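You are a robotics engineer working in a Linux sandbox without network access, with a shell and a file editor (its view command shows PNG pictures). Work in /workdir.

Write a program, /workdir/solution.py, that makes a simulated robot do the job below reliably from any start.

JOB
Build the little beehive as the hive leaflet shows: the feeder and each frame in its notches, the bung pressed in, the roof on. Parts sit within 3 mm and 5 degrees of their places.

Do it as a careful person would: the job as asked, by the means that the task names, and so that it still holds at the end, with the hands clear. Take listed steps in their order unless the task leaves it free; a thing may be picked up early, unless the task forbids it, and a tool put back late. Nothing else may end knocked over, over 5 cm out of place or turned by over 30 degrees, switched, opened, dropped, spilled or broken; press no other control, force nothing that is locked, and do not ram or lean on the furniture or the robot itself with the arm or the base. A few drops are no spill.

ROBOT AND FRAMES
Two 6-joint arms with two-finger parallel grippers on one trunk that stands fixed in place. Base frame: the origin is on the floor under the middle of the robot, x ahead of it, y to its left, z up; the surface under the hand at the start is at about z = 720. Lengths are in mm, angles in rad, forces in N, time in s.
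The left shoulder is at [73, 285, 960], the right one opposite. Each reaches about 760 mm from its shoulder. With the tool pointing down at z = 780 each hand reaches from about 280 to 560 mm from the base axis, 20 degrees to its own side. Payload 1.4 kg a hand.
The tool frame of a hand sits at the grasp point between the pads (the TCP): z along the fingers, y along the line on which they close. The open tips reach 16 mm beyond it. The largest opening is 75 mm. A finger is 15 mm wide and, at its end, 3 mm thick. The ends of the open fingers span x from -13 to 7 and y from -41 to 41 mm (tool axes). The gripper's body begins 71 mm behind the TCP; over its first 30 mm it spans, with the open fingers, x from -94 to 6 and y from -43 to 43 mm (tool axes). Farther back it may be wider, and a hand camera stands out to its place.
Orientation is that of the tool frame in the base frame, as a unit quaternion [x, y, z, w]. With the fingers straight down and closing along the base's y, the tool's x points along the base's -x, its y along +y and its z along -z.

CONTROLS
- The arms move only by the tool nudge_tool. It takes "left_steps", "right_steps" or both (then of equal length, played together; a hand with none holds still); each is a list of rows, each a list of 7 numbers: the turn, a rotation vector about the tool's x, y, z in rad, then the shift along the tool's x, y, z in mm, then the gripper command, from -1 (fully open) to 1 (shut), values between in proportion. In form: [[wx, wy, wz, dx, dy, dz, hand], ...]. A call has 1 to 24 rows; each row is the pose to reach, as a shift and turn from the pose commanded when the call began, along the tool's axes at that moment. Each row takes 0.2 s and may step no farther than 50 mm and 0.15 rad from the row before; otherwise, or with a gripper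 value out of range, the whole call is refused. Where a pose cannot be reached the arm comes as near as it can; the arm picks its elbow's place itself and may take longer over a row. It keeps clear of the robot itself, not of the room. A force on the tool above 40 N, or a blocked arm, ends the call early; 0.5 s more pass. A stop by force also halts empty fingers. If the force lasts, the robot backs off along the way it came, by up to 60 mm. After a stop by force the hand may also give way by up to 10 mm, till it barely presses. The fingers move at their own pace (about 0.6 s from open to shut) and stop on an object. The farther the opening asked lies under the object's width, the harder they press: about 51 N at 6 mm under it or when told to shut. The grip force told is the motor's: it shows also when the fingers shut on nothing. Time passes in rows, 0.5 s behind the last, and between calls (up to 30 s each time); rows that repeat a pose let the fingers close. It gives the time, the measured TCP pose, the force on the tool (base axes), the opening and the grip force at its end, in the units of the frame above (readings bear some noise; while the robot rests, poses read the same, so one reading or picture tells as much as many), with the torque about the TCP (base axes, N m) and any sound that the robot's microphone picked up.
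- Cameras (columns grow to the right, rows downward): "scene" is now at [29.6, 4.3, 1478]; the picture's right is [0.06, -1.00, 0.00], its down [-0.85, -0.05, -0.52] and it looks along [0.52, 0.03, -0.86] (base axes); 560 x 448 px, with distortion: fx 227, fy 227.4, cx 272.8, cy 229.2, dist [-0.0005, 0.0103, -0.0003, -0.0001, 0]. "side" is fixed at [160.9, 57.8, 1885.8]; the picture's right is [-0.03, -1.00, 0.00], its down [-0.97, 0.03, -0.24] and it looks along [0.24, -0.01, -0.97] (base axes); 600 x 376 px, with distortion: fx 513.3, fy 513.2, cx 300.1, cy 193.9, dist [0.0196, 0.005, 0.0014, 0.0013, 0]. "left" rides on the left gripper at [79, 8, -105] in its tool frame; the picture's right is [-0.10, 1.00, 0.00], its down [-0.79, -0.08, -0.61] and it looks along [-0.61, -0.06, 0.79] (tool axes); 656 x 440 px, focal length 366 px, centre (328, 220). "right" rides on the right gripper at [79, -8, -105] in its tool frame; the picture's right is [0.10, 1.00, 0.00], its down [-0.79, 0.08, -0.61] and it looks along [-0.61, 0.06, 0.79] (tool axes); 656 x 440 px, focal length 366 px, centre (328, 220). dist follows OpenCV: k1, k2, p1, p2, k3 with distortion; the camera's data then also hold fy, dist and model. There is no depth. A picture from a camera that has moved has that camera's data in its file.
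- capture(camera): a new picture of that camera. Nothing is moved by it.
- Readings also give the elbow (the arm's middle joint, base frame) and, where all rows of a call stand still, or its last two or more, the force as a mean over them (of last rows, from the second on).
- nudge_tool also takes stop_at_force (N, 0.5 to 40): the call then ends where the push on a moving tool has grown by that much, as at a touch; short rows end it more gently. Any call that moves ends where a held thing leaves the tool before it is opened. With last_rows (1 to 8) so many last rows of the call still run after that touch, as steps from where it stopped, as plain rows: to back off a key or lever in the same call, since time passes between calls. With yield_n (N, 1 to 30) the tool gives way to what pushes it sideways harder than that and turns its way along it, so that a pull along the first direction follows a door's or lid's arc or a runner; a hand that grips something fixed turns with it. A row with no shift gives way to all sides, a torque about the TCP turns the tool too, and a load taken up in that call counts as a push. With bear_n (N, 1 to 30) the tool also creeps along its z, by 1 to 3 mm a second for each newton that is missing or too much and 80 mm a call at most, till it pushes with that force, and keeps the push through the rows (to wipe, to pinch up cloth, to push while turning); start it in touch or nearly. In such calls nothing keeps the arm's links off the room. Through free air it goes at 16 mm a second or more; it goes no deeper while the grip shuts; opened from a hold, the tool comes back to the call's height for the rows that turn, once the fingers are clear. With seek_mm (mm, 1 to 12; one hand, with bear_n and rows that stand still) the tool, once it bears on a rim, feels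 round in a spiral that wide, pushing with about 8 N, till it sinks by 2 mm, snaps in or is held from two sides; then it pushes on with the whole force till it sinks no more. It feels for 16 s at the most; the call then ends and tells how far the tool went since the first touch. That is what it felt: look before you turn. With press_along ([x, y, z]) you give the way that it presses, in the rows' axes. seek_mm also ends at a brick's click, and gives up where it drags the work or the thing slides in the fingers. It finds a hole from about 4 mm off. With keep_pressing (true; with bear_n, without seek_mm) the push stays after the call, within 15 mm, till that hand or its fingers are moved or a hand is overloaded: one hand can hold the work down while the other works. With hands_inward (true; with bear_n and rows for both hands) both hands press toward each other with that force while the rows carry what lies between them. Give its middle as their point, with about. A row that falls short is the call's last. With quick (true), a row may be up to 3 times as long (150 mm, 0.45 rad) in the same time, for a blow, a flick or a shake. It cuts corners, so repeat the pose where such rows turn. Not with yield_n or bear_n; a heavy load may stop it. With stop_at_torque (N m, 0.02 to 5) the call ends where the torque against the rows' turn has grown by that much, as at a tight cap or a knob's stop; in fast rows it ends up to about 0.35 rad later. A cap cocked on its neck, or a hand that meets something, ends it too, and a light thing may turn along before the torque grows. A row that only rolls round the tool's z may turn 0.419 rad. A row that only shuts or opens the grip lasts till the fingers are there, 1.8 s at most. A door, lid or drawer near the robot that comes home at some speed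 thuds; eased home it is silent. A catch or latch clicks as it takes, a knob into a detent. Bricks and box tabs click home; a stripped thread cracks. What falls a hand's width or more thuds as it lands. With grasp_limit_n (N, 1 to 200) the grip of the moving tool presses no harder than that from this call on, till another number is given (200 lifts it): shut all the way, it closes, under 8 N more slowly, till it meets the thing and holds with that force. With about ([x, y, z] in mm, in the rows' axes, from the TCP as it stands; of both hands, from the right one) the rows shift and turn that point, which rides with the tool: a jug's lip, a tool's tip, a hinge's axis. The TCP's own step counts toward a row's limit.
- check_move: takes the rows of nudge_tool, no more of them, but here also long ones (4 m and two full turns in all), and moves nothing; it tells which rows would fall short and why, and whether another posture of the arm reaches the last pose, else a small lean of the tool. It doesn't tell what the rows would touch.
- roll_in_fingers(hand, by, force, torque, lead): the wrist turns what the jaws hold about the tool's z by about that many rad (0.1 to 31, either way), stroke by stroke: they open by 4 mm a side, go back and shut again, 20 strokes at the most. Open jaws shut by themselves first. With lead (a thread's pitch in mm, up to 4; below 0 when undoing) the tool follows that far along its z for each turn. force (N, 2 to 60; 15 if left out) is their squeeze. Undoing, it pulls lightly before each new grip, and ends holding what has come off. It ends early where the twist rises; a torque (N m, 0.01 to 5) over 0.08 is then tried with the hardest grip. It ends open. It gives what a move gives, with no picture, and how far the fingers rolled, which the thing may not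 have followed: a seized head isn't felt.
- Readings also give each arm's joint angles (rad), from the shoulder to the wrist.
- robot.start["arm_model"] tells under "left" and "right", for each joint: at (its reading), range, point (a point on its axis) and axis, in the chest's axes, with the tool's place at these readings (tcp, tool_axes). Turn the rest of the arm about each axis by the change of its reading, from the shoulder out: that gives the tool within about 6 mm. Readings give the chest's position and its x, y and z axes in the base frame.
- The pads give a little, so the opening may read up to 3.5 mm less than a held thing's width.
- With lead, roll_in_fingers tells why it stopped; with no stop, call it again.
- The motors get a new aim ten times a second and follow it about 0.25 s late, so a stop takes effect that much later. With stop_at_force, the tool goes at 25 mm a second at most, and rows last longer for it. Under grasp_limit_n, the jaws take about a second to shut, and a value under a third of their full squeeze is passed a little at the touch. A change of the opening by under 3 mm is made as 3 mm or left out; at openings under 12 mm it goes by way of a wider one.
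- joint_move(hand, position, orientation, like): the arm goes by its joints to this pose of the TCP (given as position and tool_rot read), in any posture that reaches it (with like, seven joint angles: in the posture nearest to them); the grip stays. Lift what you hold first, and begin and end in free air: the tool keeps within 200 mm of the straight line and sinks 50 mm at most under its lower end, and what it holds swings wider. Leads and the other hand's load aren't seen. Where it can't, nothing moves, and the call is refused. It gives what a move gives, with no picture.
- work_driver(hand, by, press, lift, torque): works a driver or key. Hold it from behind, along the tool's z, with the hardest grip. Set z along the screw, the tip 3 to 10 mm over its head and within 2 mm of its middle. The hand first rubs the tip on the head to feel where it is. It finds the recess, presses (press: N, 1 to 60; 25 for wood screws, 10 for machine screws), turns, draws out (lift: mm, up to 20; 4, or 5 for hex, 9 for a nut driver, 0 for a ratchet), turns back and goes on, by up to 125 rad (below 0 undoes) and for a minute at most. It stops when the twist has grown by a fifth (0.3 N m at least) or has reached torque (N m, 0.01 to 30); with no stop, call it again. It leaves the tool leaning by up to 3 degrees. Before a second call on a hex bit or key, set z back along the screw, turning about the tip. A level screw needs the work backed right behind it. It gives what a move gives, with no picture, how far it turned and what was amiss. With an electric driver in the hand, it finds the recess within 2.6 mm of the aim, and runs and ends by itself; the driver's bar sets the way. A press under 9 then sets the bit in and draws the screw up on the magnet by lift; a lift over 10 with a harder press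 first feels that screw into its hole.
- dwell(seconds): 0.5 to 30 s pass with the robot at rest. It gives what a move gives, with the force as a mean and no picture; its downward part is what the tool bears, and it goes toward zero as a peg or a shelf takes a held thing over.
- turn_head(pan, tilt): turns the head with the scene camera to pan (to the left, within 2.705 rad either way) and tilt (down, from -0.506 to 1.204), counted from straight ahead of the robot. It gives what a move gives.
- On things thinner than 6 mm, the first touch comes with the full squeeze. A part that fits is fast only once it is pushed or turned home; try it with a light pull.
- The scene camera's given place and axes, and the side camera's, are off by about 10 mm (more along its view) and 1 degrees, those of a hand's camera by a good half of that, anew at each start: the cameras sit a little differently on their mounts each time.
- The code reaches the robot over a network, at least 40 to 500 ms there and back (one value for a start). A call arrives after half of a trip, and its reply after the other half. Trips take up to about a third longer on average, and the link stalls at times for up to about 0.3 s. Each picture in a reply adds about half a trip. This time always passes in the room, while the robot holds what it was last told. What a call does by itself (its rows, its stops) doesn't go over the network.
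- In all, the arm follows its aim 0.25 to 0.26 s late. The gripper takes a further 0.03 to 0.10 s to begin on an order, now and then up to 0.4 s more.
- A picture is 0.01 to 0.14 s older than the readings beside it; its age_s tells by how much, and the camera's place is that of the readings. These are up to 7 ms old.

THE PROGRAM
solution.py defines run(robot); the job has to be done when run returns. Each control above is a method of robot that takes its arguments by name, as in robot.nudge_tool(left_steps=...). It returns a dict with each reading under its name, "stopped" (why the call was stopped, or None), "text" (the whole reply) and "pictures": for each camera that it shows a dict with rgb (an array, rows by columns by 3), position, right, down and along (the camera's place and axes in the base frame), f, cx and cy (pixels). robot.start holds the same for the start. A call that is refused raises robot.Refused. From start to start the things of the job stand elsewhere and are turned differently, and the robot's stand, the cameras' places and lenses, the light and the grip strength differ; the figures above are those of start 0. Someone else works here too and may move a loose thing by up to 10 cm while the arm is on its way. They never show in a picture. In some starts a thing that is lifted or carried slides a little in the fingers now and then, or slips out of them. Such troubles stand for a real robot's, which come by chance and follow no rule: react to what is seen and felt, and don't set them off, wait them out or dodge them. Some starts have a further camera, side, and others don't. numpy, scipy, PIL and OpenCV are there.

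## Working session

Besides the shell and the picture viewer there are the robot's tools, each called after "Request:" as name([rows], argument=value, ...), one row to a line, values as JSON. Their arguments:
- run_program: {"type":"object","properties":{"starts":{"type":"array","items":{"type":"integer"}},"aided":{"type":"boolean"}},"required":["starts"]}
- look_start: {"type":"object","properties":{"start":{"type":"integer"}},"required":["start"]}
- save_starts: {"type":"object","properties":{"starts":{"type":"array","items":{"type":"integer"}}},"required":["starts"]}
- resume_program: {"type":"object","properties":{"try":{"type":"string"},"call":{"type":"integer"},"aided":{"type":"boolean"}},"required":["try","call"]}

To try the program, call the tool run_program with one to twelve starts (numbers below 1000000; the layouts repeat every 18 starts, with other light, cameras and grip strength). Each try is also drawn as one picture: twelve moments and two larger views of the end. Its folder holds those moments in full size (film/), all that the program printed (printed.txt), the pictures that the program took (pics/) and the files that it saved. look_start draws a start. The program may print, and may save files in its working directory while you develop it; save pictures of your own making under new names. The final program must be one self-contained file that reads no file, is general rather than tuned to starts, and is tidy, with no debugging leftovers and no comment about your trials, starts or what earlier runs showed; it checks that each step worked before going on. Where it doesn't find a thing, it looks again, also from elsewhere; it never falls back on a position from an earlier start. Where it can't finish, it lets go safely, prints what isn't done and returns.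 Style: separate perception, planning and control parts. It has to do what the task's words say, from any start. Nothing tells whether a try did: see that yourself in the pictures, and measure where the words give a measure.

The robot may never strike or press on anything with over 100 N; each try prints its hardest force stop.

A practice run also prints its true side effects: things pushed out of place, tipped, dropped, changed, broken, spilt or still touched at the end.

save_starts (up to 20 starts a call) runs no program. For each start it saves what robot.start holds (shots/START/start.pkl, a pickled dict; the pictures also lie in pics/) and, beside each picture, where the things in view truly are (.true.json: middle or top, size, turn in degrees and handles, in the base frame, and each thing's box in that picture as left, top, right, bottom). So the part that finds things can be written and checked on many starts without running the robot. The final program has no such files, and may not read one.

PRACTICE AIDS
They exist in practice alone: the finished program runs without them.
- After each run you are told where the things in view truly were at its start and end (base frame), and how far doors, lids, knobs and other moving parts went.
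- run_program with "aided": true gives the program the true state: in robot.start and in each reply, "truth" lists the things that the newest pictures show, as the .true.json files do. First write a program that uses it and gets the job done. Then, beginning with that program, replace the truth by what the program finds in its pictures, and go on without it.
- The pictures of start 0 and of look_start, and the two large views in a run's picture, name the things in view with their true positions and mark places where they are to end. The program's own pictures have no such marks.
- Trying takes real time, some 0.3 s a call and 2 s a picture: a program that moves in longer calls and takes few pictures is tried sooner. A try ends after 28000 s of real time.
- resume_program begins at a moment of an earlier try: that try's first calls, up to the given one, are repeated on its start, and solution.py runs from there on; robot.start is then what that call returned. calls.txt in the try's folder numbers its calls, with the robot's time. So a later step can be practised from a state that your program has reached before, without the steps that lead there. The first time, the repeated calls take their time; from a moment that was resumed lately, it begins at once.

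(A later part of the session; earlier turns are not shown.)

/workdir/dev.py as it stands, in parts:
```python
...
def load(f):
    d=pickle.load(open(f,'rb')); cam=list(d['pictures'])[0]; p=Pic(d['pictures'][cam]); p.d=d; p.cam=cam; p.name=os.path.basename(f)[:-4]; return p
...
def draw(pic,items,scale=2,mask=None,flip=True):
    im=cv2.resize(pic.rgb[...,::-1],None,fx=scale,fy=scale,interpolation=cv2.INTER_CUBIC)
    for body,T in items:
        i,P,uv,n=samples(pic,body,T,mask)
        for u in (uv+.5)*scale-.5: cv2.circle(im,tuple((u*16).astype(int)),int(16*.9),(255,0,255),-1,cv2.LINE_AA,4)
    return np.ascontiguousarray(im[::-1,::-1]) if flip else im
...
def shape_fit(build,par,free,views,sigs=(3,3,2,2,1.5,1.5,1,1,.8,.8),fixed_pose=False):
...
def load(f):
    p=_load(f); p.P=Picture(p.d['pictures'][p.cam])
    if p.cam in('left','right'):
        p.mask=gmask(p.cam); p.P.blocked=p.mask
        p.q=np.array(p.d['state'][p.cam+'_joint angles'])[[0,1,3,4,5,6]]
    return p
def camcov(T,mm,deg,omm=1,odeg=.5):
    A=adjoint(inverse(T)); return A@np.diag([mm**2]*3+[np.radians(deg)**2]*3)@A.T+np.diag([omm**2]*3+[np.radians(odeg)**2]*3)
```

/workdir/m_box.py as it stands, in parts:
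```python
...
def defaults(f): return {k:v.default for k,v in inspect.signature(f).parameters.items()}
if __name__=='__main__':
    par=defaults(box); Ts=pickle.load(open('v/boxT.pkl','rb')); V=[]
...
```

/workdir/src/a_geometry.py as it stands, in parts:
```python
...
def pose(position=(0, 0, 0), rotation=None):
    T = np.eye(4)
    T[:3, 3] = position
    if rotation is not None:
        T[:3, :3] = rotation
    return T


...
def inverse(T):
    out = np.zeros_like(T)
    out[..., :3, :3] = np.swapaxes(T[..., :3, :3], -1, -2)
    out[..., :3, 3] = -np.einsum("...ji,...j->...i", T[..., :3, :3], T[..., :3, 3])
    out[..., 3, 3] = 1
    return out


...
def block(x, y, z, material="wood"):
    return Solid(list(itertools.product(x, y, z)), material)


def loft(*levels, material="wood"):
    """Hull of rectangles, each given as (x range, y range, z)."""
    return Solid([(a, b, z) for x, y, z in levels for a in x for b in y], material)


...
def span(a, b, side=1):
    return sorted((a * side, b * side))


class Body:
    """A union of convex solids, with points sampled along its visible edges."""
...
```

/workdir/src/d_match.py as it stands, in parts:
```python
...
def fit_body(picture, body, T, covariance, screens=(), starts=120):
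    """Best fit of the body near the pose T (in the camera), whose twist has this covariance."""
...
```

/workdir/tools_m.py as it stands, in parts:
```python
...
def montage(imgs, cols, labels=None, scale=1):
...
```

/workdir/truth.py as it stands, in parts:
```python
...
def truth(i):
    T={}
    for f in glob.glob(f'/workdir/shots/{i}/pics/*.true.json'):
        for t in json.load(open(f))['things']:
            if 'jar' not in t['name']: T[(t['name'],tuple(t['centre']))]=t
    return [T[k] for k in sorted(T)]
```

View /workdir/start0/pics/000_scene.png

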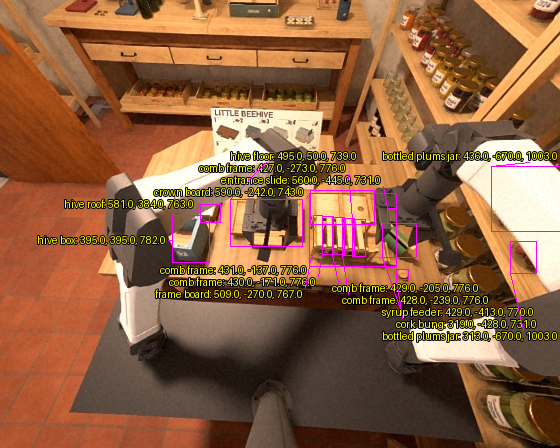

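```bash
cd /workdir; cat mont.py tools_m.py truth.py; python -c "
from truth import truth
for t in truth(0): print(t)
"; ls runs/005_start0 runs/007_start0 | head -150 | tr '\n' ' '
```

```text
import sys,glob,os
from tools_m import *
# usage: mont.py out cols scale files...
out,cols,scale=sys.argv[1],int(sys.argv[2]),float(sys.argv[3]); F=sys.argv[4:]
def ld(f):
    i=cv2.imread(f)
    return np.ascontiguousarray(i[::-1,::-1]) if i.shape[1]==656 and not os.environ.get('NOFLIP') else i
cv2.imwrite('v/'+out+'.png',montage([ld(f) for f in F],cols,[os.path.basename(f)[:-4] for f in F],scale))
import cv2, numpy as np
def montage(imgs, cols, labels=None, scale=1):
    h=max(i.shape[0] for i in imgs); w=max(i.shape[1] for i in imgs)
    rows=(len(imgs)+cols-1)//cols
    M=np.zeros((rows*h,cols*w,3),np.uint8)
    for k,i in enumerate(imgs):
        i=i.copy()
        if labels: cv2.putText(i,str(labels[k]),(4,18),0,0.6,(0,255,255),2)
        M[k//cols*h:k//cols*h+i.shape[0],k%cols*w:k%cols*w+i.shape[1]]=i
    if scale!=1: M=cv2.resize(M,None,fx=scale,fy=scale,interpolation=cv2.INTER_AREA if scale<1 else cv2.INTER_CUBIC)
    return M
import json,glob
def truth(i):
    T={}
    for f in glob.glob(f'/workdir/shots/{i}/pics/*.true.json'):
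        for t in json.load(open(f))['things']:
            if 'jar' not in t['name']: T[(t['name'],tuple(t['centre']))]=t
    return [T[k] for k in sorted(T)]
{'name': 'comb frame', 'centre': [427.0, -273.0, 776.0], 'size': [18.0, 119.0, 81.0], 'yaw': -92.0, 'tilt': 0, 'foot_top_z': [736.0, 817.0], 'box': [0, 185, 80, 307]}
{'name': 'comb frame', 'centre': [428.0, -239.0, 776.0], 'size': [18.0, 119.0, 81.0], 'yaw': -92.0, 'tilt': 0, 'foot_top_z': [736.0, 817.0], 'box': [36, 183, 112, 305]}
{'name': 'comb frame', 'centre': [429.0, -205.0, 776.0], 'size': [18.0, 119.0, 81.0], 'yaw': -92.0, 'tilt': 0, 'foot_top_z': [736.0, 817.0], 'box': [73, 181, 143, 303]}
{'name': 'comb frame', 'centre': [430.0, -171.0, 776.0], 'size': [18.0, 119.0, 81.0], 'yaw': -92.0, 'tilt': 0, 'foot_top_z': [736.0, 817.0], 'box': [111, 179, 174, 295]}
{'name': 'comb frame', 'centre': [431.0, -137.0, 776.0], 'size': [18.0, 119.0, 81.0], 'yaw': -92.0, 'tilt': 0, 'foot_top_z': [736.0, 817.0], 'box': [148, 177, 211, 271]}
{'name': 'cork bung', 'centre': [319.0, -428.0, 731.0], 'size': [32.0, 32.0, 23.0], 'yaw': 175.0, 'tilt': 0, 'foot_top_z': [720.0, 743.0]}
{'name': 'crown board', 'centre': [590.0, -242.0, 743.0], 'size': [244.0, 133.0, 26.0], 'yaw': -92.0, 'tilt': 0, 'foot_top_z': [730.0, 756.0], 'box': [45, 279, 146, 353]}
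{'name': 'entrance slide', 'centre': [560.0, -445.0, 731.0], 'size': [66.0, 24.0, 76.0], 'yaw': -170.0, 'tilt': 62, 'foot_top_z': [702.0, 760.0], 'box': [0, 299, 34, 332]}
{'name': 'frame board', 'centre': [509.0, -270.0, 767.0], 'size': [310.0, 300.0, 95.0], 'yaw': -92.0, 'tilt': 0, 'foot_top_z': [720.0, 815.0], 'box': [0, 154, 254, 343]}
{'name': 'hive box', 'centre': [395.0, 395.0, 782.0], 'size': [244.0, 142.0, 105.0], 'yaw': -93.0, 'tilt': 0, 'foot_top_z': [730.0, 835.0], 'box': [536, 75, 656, 251]}
{'name': 'hive floor', 'centre': [495.0, 50.0, 739.0], 'size': [266.0, 194.0, 38.0], 'yaw': -90.0, 'tilt': 0, 'foot_top_z': [720.0, 758.0], 'box': [253, 168, 475, 312]}
{'name': 'hive roof', 'centre': [581.0, 384.0, 763.0], 'size': [264.0, 153.0, 66.0], 'yaw': -93.0, 'tilt': 0, 'foot_top_z': [730.0, 796.0], 'box': [509, 219, 656, 320]}
{'name': 'syrup feeder', 'centre': [429.0, -413.0, 770.0], 'size': [24.0, 119.0, 81.0], 'yaw': -54.0, 'tilt': 0, 'foot_top_z': [730.0, 811.0], 'box': [0, 239, 16, 266]}
runs/005_start0: box1.pkl box1.png box2.pkl box2.png box3.pkl box3.png box4.pkl box4.png box5.pkl box5.png box6.pkl box6.png box7.pkl box7.png bung0.pkl bung0.png bung1.pkl bung1.png calls.txt feeder0.pkl feeder0.png feeder1.pkl feeder1.png feeder2.pkl feeder2.png feeder3.pkl feeder3.png film film.png floor1.pkl floor1.png floor2.pkl floor2.png floor3.pkl floor3.png floor5.pkl floor5.png pics printed.txt rack1.pkl rack1.png rack2.pkl rack2.png rack3.pkl rack3.png rack4.pkl rack4.png rack5.pkl rack5.png roof1.pkl roof1.png roof2.pkl roof2.png roof3.pkl roof3.png scene0.pkl scene0.png solution.py  runs/007_start0: box00.pkl box00.png box01.pkl box01.png box02.pkl box02.png box03.pkl box03.png box04.pkl box04.png box06.pkl box06.png box07.pkl box07.png box08.pkl box08.png box09.pkl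 box09.png box10.pkl box10.png box11.pkl box11.png box12.pkl box12.png box13.pkl box13.png box14.pkl box14.png box15.pkl box15.png box16.pkl box16.png box18.pkl box18.png box20.pkl box20.png box21.pkl box21.png box22.pkl box22.png box23.pkl box23.png box24.pkl box24.png box25.pkl box25.png calls.txt film film.png floor00.pkl floor00.png floor01.pkl floor01.png floor02.pkl floor02.png floor03.pkl floor03.png grip_left0.pkl grip_left0.png grip_left1.pkl grip_left1.png grip_left2.pkl grip_left2.png grip_left3.pkl grip_left3.png grip_left4.pkl grip_left4.png grip_left5.pkl grip_left5.png grip_right0.pkl grip_right0.png grip_right1.pkl grip_right1.png grip_right2.pkl grip_right2.png grip_right3.pkl grip_right3.png grip_right4.pkl grip_right4.png grip_right5.pkl grip_right5.png hand0.pkl hand0.png hand1.pkl hand1.png hand2.pkl hand2.png hand3.pkl hand3.png 
```

```bash
cd /workdir; python mont.py a 2 1 runs/005_start0/floor{1,2,3,5}.png runs/007_start0/floor0{0,1}.png; python mont.py b 2 1 runs/005_start0/rack{1,2,3,4,5}.png runs/005_start0/feeder0.png
```

```text
(no output)
```

View /workdir/v/a.png

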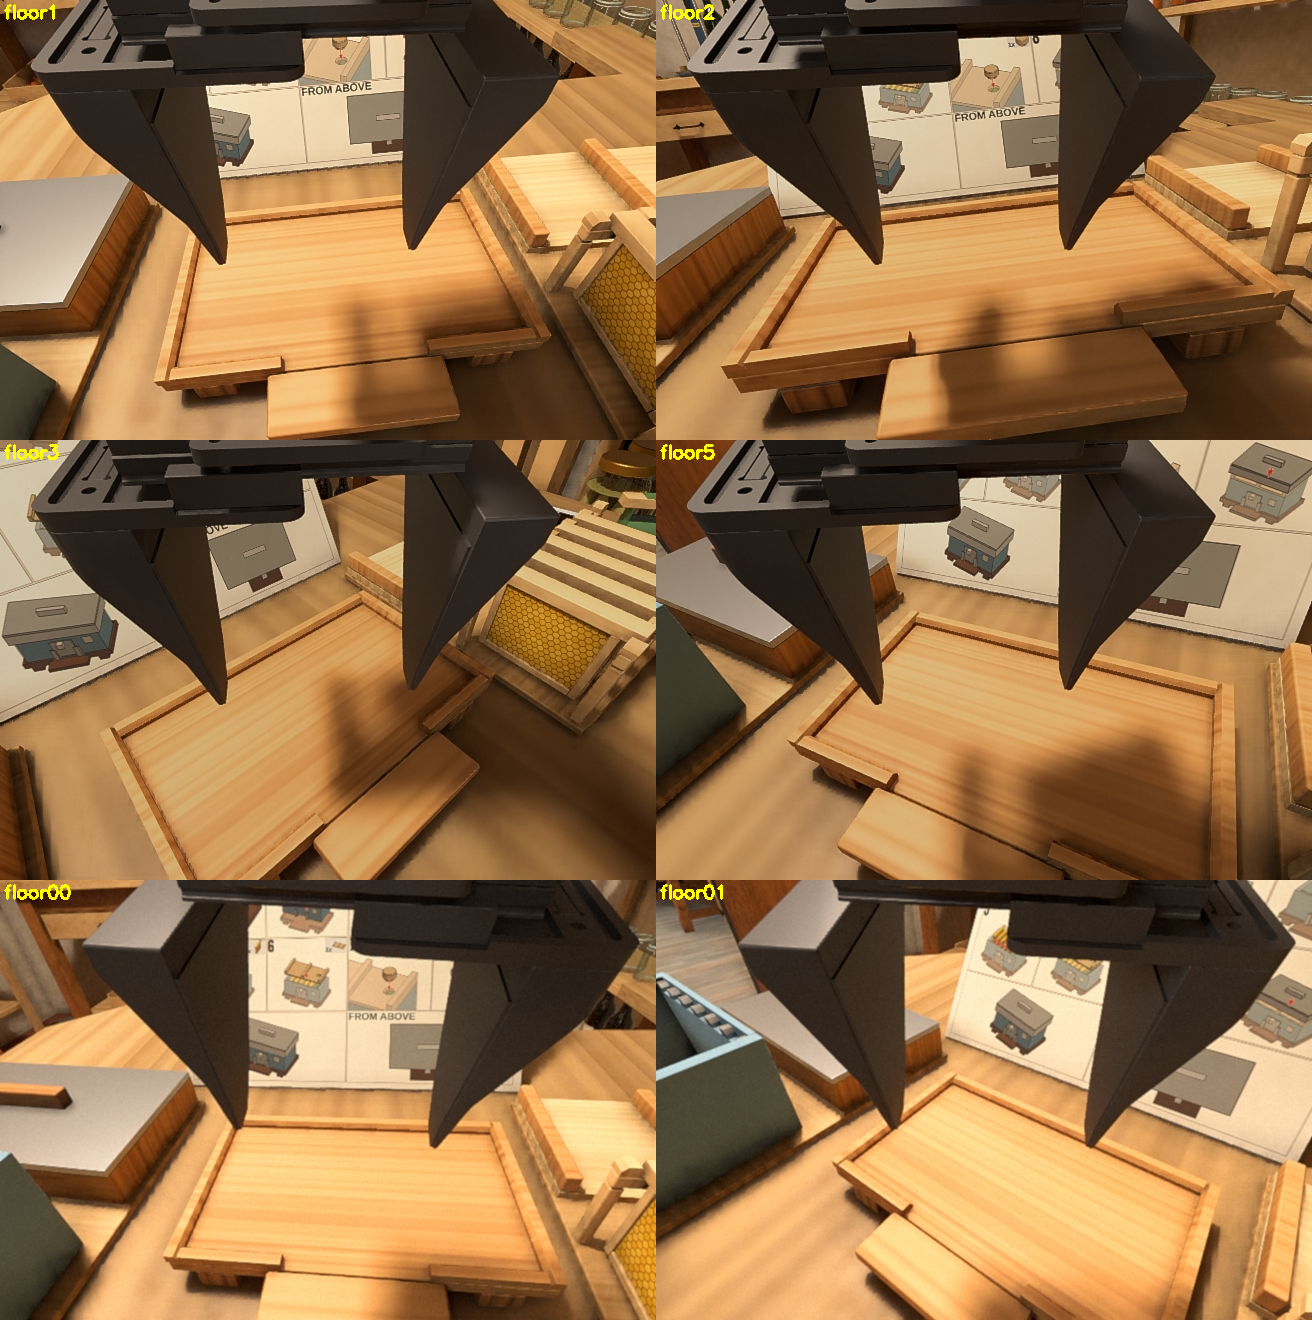

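View /workdir/v/b.png

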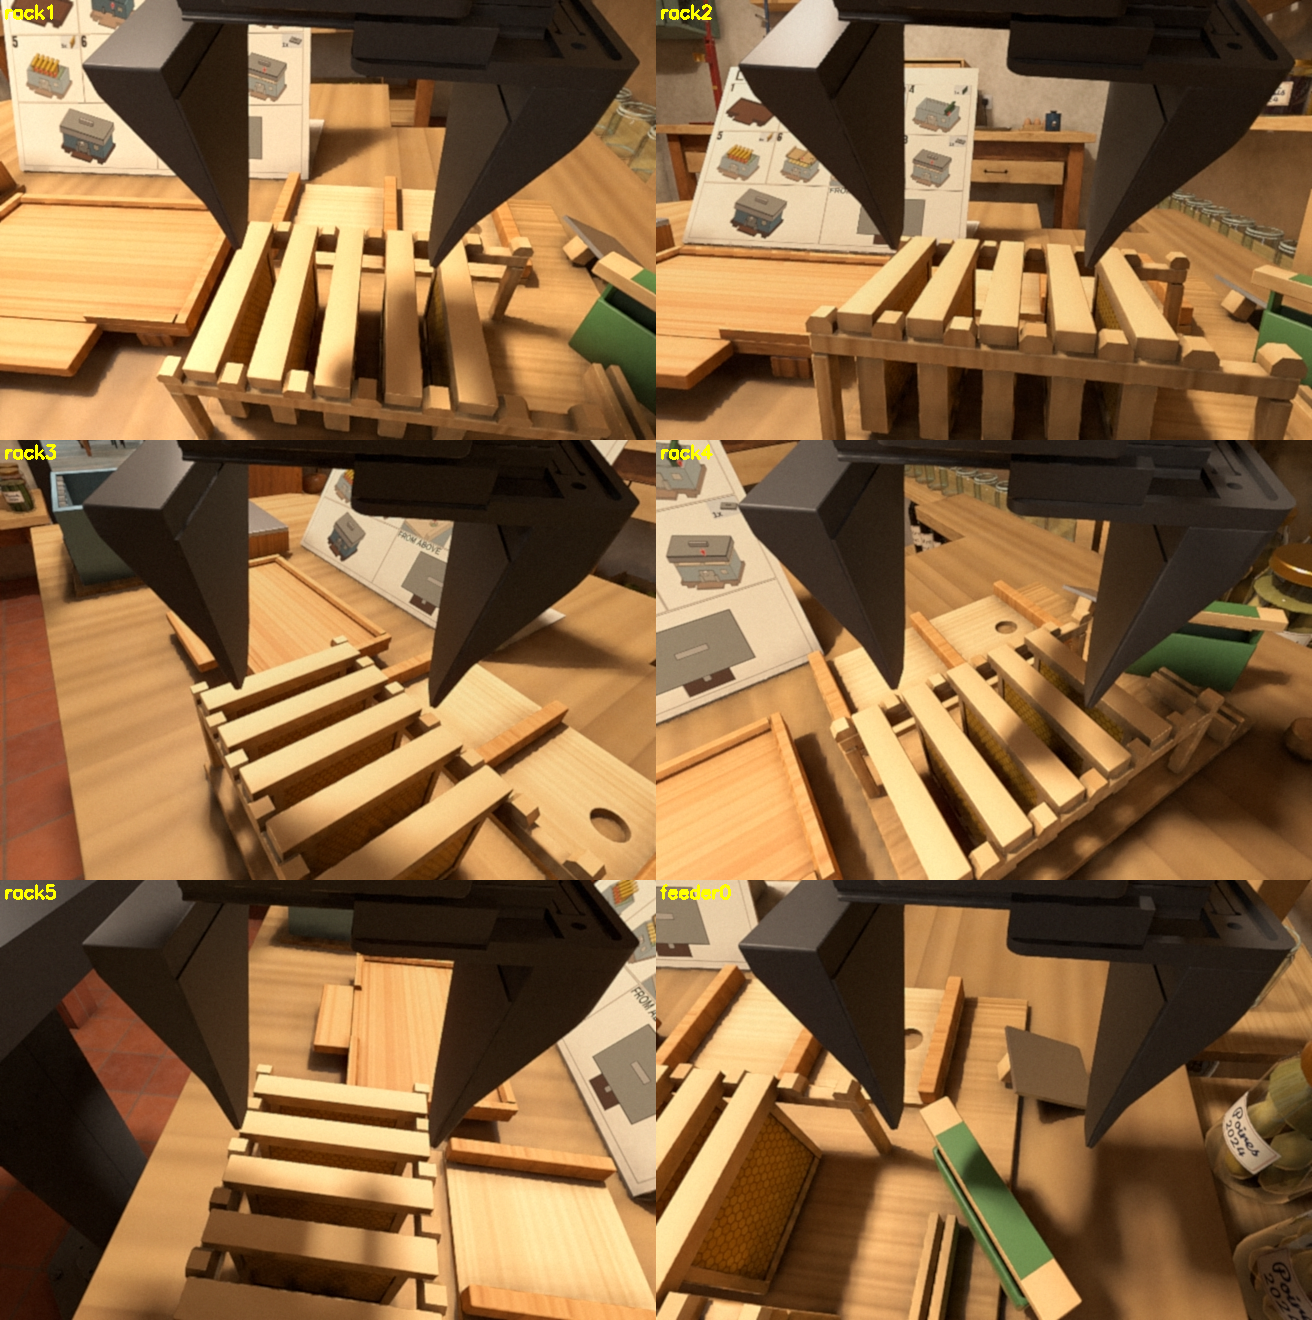

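```bash
cd /workdir; cat > crop.py <<'E'
import sys,cv2,numpy as np
from tools_m import montage
# crop.py out cols scale  file x y w h ...   (coords in flipped picture)
out,cols,sc=sys.argv[1],int(sys.argv[2]),float(sys.argv[3]); A=sys.argv[4:]; I=[]
for k in range(0,len(A),5):
    i=cv2.imread(A[k]); 
    if i.shape[1]==656: i=i[::-1,::-1]
    x,y,w,h=map(int,A[k+1:k+5]); c=cv2.resize(np.ascontiguousarray(i[y:y+h,x:x+w]),None,fx=sc,fy=sc,interpolation=cv2.INTER_CUBIC)
    I.append((255*(c/255.)**0.8).astype(np.uint8))
cv2.imwrite('v/'+out+'.png',montage(I,cols))
E
R=runs/005_start0; python crop.py a 2 3 $R/floor2.png 50 300 230 140 $R/floor2.png 426 260 230 140 $R/floor5.png 110 250 230 140 $R/floor5.png 400 200 230 140; python mont.py b 3 0.65 runs/007_start0/rack{00,02,04,06,08,10,12,14,16}.png
```

```text
(no output)
```

View /workdir/v/a.png

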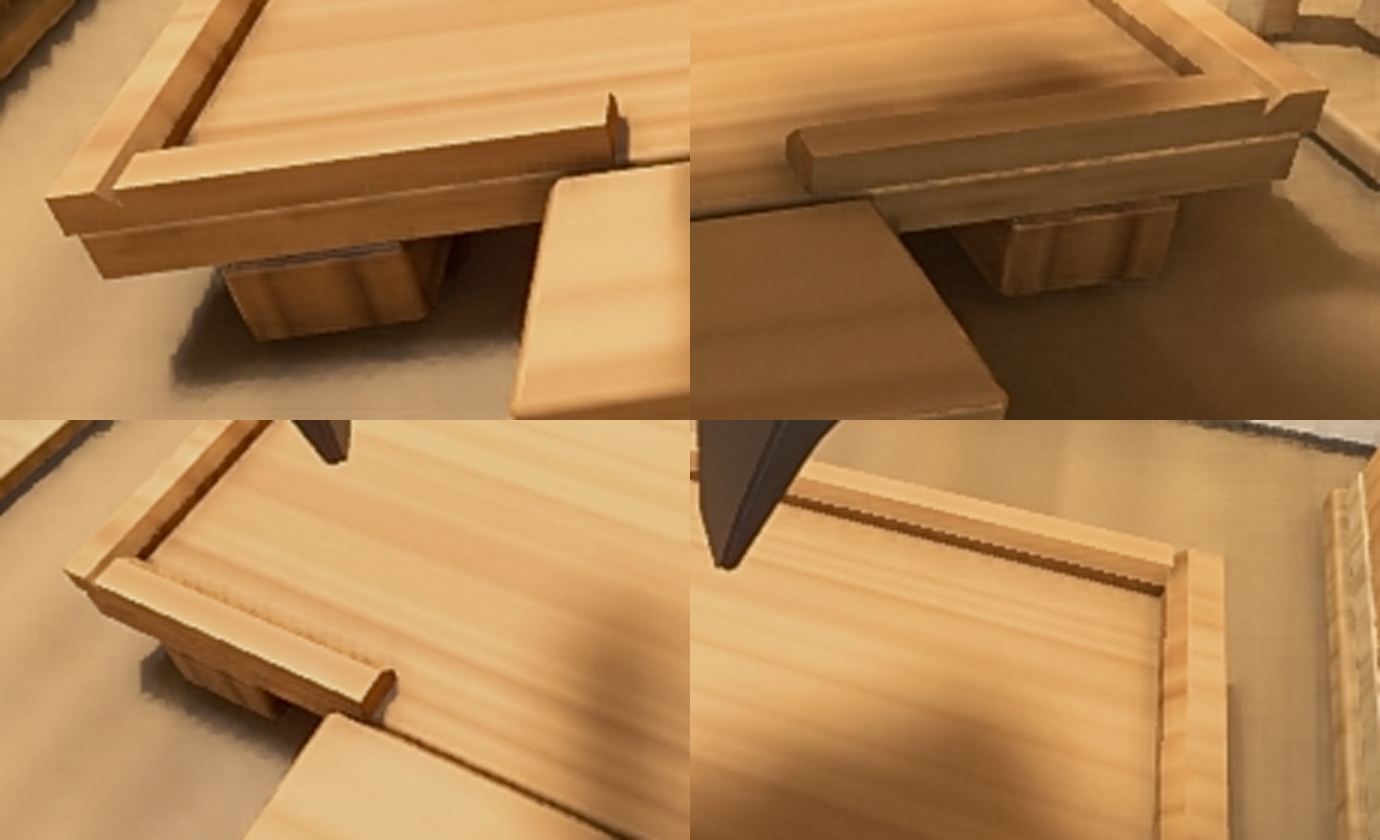

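View /workdir/v/b.png

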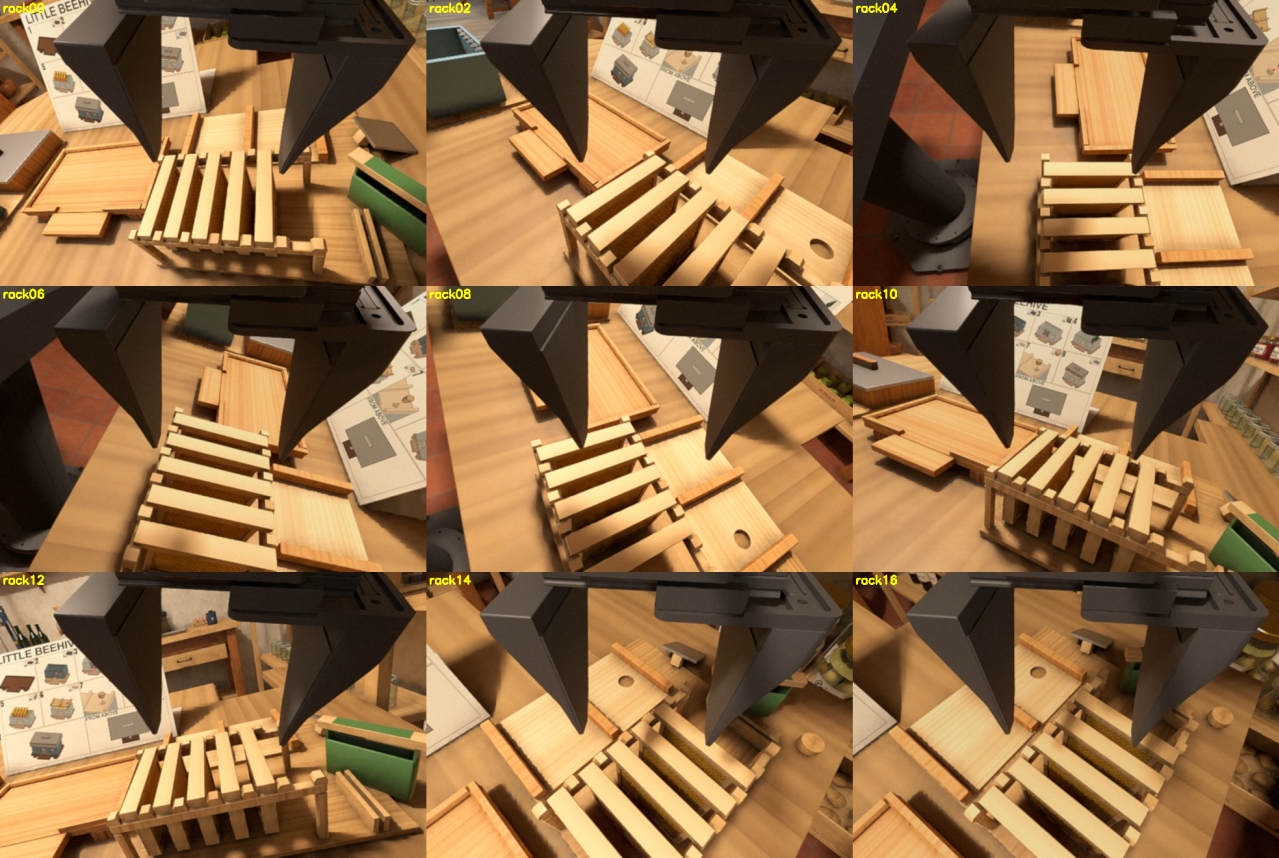

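```bash
cd /workdir; cat > m_floor.py <<'E'
from m_box import *
def floor(ox=77.5,oy=133,ix=68.5,iy=124,H=38,dz=28,bz=18,ch=4,cv=4,dx=76.5,dy=132,gap=52,lx=116.5,l0=77.6,ly=45,lt=27.9,lb=21,r0=85,r1=115,rx=72):
    S=[block((-dx,dx),(-dy,dy),(bz,dz))]
    for s in (1,-1):
        S.append(loft(((-ox,ox),span(iy,oy,s),dz),((-ox,ox),span(iy,oy,s),H-cv),((-ox,ox),span(iy+ch,oy,s),H)))
        Y=span(gap,iy,s); S.append(loft(((-ox,-ix),Y,dz),((-ox,-ix),Y,H-cv),((-ox,-ix-ch),Y,H)))
        S.append(block((-rx,rx),span(r0,r1,s),(0,bz)))
    Y=(-iy,iy); S.append(loft(((ix,ox),Y,dz),((ix,ox),Y,H-cv),((ix+ch,ox),Y,H)))
    S.append(block((-lx,-l0),(-ly,ly),(lb,lt),'b'))
    return Body(S)
def first(files,B,Tw,mm=9,deg=2.5):
    V=[]
    for f in files:
        p=load(f); T=inverse(p.T)@Tw; m=fit_body(p.P,B,T,camcov(T,mm,deg),starts=400); V.append((p,m.T,p.mask)); print(p.name,round(m.score,2),end='; ')
    print(); return V
if __name__=='__main__':
    par=defaults(floor)
    F=[f'runs/005_start0/floor{k}.pkl' for k in (1,2,3,5)]+[f'runs/007_start0/floor0{k}.pkl' for k in range(4)]
    V=first(F,floor(**par),pose((514.5,50,720)))
    free=[k for k in par if k not in('oy','H')]
    par,Ts=shape_fit(floor,par,free,V,sigs=(5,5,4,4,3,3,2,2,1.5,1.5,1,1,.8,.8))
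    B=floor(**par)
    cv2.imwrite('v/a.png',montage([draw(V[k][0],[(B,Ts[k])],2,V[k][2])[330:] for k in (1,3)],1))
E
python m_floor.py
```

```text
floor1 0.63; floor2 0.52; floor3 0.57; floor5 0.53; floor00 0.55; floor01 0.49; floor02 0.54; floor03 0.65; 
ox=73.54(0.09) ix=70.17(0.13) iy=124.89(0.11) dz=30.42(0.09) bz=21.10(0.14) ch=-3.77(0.10) cv=2.36(2.04) dx=73.87(0.09) dy=128.67(0.34) gap=49.95(0.10) lx=112.04(0.11) l0=74.30(0.11) ly=46.73(0.09) lt=30.91(0.14) lb=23.66(0.23) r0=84.15(0.20) r1=115.99(0.37) rx=65.94(0.14) q [0.77 0.5  0.52 0.51 0.72 0.69 0.56 0.6 ]
```

View /workdir/v/a.png

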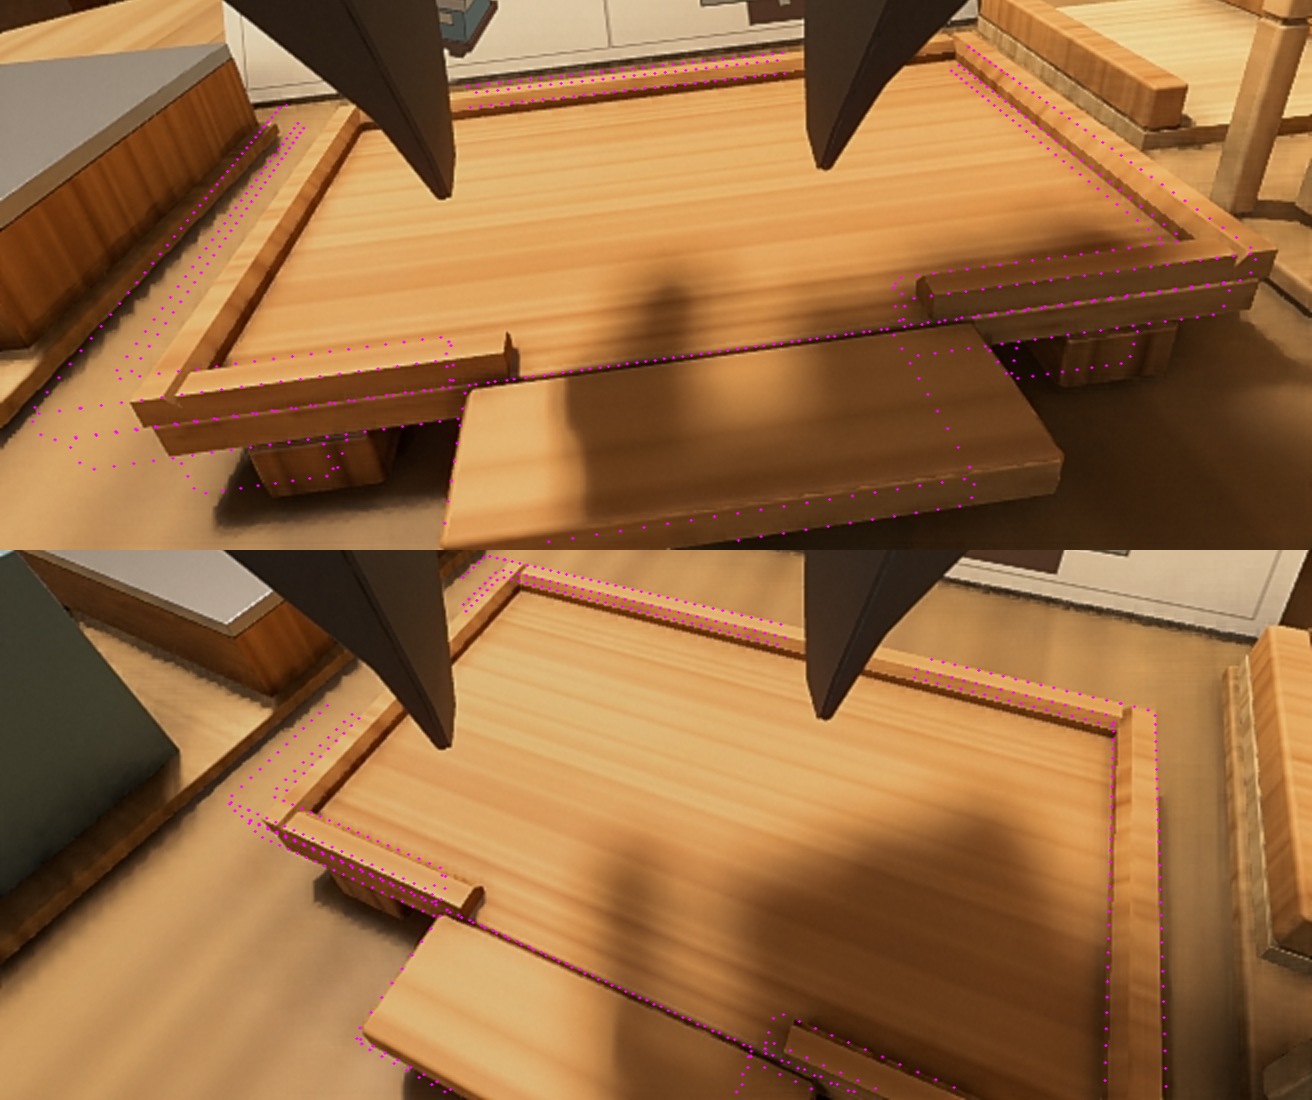

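```bash
cd /workdir; cat m2.py m3.py m4.py kin0.py
```

```text
from m_box import *
import time
B=box(); Tw=pose((399.5,395,730))@turn('z',-3); out=[]
for f in sorted(glob.glob('runs/007_start0/box*.pkl'))+sorted(glob.glob('runs/007_start0/rep*.pkl'))+sorted(glob.glob('runs/005_start0/box*.pkl')):
    p=load(f); T0=inverse(p.T)@Tw; t=time.time(); p.P.maps; t1=time.time()
    m=fit_body(p.P,B,T0,camcov(T0,8,2.5),starts=400)
    e=to_twist(inverse(p.T)@Tw@inverse(m.T)); print(p.name,'%.2f'%m.score,m.count,e[:3],np.degrees(e[3:]),p.q,'%.2f %.2f'%(t1-t,time.time()-t1))
    out.append(dict(f=f,T=m.T,score=m.score,q=p.q,told=p.T,info=m.information,state=p.d['state']))
pickle.dump(out,open('v/cal_left.pkl','wb'))
from dev import *
from kin0 import Arm
from scipy.optimize import least_squares
import sys
h=sys.argv[1]
D=[d for d in pickle.load(open(f'v/cal_{h}.pkl','rb')) if d['score']>float(sys.argv[2])]
st=pickle.load(open('shots/0/start.pkl','rb')); A=Arm(st,h)
Tw=pose((399.5,395,730))@turn('z',-3) if h=='left' else pose((429,-205,817))@turn('z',-2)
for d in D:
    s=d['state']; d['tool']=pose(s[h+'_position'],Rotation.from_quat(s[h+'_tool_rot']).as_matrix())
    d['mount']=inverse(d['tool'])@d['told']
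    p,R,P,Ax=A.fk(d['q'],True); d['P']=P; d['Ax']=Ax; d['fk']=pose(p,R)
    coms=[(2,(P[1]+P[2])/2,1.3),(3,(P[2]+P[3])/2,1.0),(4,(P[3]+P[4])/2,.45),(5,P[5],.4),(6,apply(d['fk'],np.array([-35,0,-100.])),.6)]
    d['tau']=np.array([sum(np.cross(c-P[j],[0,0,-9.81*m])@Ax[j]/1000 for k,c,m in coms if k>j) for j in range(6)])
print('mount',to_twist(D[0]['mount']),np.std([to_twist(d['mount']) for d in D],axis=0), 'fk-tool',np.abs([to_twist(inverse(d['fk'])@d['tool']) for d in D]).max(0))
print(D[0]['mount'].round(4).tolist())
def blocks(names):
    size=dict(off=6,mount=6,obj=3,sag=4,gain=6,geo=36,play=4,base=6,sin=12)
    sd=dict(off=[.04]*6,mount=[4]*3+[.008]*3,obj=[.5,.5,.008],sag=[.004,.004,.02,.02],gain=[.02]*6,geo=([1]*3+[.005]*3)*6,play=[.02]*4,base=[3]*3+[.01]*3,sin=[.01]*12)
    S=np.concatenate([sd[n] for n in names])
    def un(x):
        o={};i=0
        for n in names: o[n]=x[i:i+size[n]]*S[i:i+size[n]]; i+=size[n]
        return o
    def res(x,raw=False):
        o=un(x); R=[]
        for d in D:
            dq=o['off'].copy()
            if 'sag' in o: dq[1:5]+=o['sag']*d['tau'][1:5]
            if 'play' in o: dq[1:5]+=o['play']*np.tanh(d['tau'][1:5]/.05)
            if 'gain' in o: dq+=o['gain']*(d['q']-[0,0,1.57,1,1.57,0])
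            if 'sin' in o: dq+=o['sin'][:6]*np.sin(d['q'])+o['sin'][6:]*np.cos(d['q'])
            E=np.eye(4)
            if 'base' in o: E=pose(d['P'][0])@from_twist(o['base'])@pose(-d['P'][0])
            for j in range(6):
                E=E@pose(d['P'][j])@from_twist(np.r_[0,0,0,d['Ax'][j]*dq[j]])@pose(-d['P'][j])
            C=E@d['told']@from_twist(o['mount'])
            W=Tw@from_twist([*o['obj'][:2],0,0,0,o['obj'][2]])
            e=to_twist(inverse(C)@W@inverse(d['T'])); e2=apply(C@d['T'],np.zeros(3))-W[:3,3]
            R.append(np.r_[e2,np.degrees(e[3:])])
        R=np.array(R)
        return R if raw else np.r_[(R/[.5,.5,.5,.15,.15,.15]).ravel(),x]
    r=least_squares(res,np.zeros(len(S))); R=res(r.x,True); print(names,'rms',np.sqrt((R**2).mean(0)))
    for k,v in un(r.x).items(): print('   ',k,np.degrees(v) if k in('off','sag','play','gain','sin') else np.r_[v[:3],np.degrees(v[3:])])
    return R
for n in (['off','mount','obj'],['off','mount','obj','sag'],['off','mount','obj','sag','play'],['off','mount','obj','sag','gain'],['off','mount','obj','sag','base'],['off','mount','obj','sag','play','gain','base']): R=blocks(n)
print(D[0]['tau'])
from m_box import *
D=pickle.load(open('v/cal_left.pkl','rb'))[::2]; B=box()
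V=[(load(d['f']),d['T']) for d in D]; Ts=[v[1] for v in V]
x=np.zeros(5) # f scale, cx, cy, k1, aspect
for sig in (1.5,1,1,1,.8,.8):
    N=5+6*len(V); H=np.eye(N)*1e-3; g=np.zeros(N); E=[]
    for v,((p,_),T) in enumerate(zip(V,Ts)):
        i,P,uv,n=samples(p,B,T,p.mask); r=(uv-p.c); r2=(r*r).sum(1,keepdims=True)/p.f**2
        Dk=np.stack([r,np.tile([1.,0],(len(r),1)),np.tile([0,1.],(len(r),1)),r*r2,r*[0,1]],-1)
        e,w,q=soft(p,uv+Dk@x,n,sig); a=jac(p,P,n)@T[:3,:3]
        J=np.zeros((len(i),N)); J[:,:5]=np.einsum('nj,njk->nk',n,Dk); J[:,5+6*v:11+6*v]=np.c_[a,np.cross(B.points[i],a)]
        H+=J.T@(J*w[:,None]); g+=J.T@(w*e); E.append(np.sqrt((w*e*e).sum()/w.sum()))
    d=np.linalg.solve(H,g)*1.2; x+=d[:5]; Ts=[T@from_twist(d[5+6*v:11+6*v]) for v,T in enumerate(Ts)]
    print((x*[100,1,1,100,100]).round(3),np.mean(E))
print(np.sqrt(np.diag(np.linalg.inv(H)))[:5]*[100,1,1,100,100])
for i in range(0,8):
  st=pickle.load(open(f'shots/{i}/start.pkl','rb'))
  for h in ('left','right'):
    t=pose(st[h+'_position'],Rotation.from_quat(st[h+'_tool_rot']).as_matrix()); v=to_twist(inverse(t)@Pic(st['pictures'][h]).T); print(i,h,v[:3],np.degrees(v[3:]),st['pictures'][h]['f'],st['pictures'][h]['cx'],end=' | ')
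  print()
import numpy as np, pickle
from scipy.spatial.transform import Rotation as Rot
def rod(w):
    a=np.linalg.norm(w)
    if a<1e-12: return np.eye(3)
    k=w/a; K=np.array([[0,-k[2],k[1]],[k[2],0,-k[0]],[-k[1],k[0],0]])
    return np.eye(3)+np.sin(a)*K+(1-np.cos(a))*K@K
IDX=[0,1,3,4,5,6]
class Arm:
    def __init__(s,start,h):
        m=start['arm_model'][h]; c=np.array(start['chest position'])
        s.at=np.array(m['at'])[IDX]; s.rng=np.array(m['range'])[IDX]
        s.pt=np.array(m['point'])[IDX]+c; s.ax=np.array(m['axis'])[IDX]; s.ax/=np.linalg.norm(s.ax,axis=1)[:,None]
        s.tcp=np.array(m['tcp'])+c; s.R=Rot.from_matrix(np.array(m['tool_axes']).T).as_matrix()
    def fk(s,q,full=False):
        R=np.eye(3); t=np.zeros(3); P=[];A=[]
        for i in range(6):
            P.append(R@s.pt[i]+t); A.append(R@s.ax[i])
            r=rod(s.ax[i]*(q[i]-s.at[i])); t=t+R@(s.pt[i]-r@s.pt[i]); R=R@r
        if full: return R@s.tcp+t,R@s.R,np.array(P),np.array(A)
        return R@s.tcp+t,R@s.R
```

```bash
cd /workdir; python - <<'E'
import pickle,cv2,numpy as np
from tools_m import montage
I=[];L=[]
for s in (1,2,4,6,7,9,13,14,15,17,22,31):
    st=pickle.load(open(f'shots/{s}/start.pkl','rb')); I.append(np.ascontiguousarray(st['pictures']['right']['rgb'][::-1,::-1,::-1])); L.append(s)
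cv2.imwrite('v/a.png',montage(I,3,L,0.66))
print({k:st[k] for k in ('left_position','left_tool_rot','left_joint angles','left_width')},{k:v for k,v in st['pictures']['left'].items() if k!='rgb'})
E
python mont.py b 3 0.66 runs/005_start0/{feeder1,feeder2,feeder3,bung0,bung1,roof1,roof2,roof3}.png runs/006_start15/feeder0.png
```

```text
{'left_position': [268.1, 48.3, 953.1], 'left_tool_rot': [0.002, 1.0, -0.004, -0.001], 'left_joint angles': [0.782, 0.321, 0.0, 1.557, 1.257, 1.564, 0.778], 'left_width': 74.9} {'position': array([ 188.5,   57.8, 1058. ]), 'right': array([ 0.0982,  0.9951, -0.009 ]), 'down': array([ 0.787 , -0.0722,  0.6128]), 'along': array([ 0.6091, -0.0672, -0.7902]), 'f': 366.1, 'cx': 328.0, 'cy': 220.0, 'age_s': 0.037}
```

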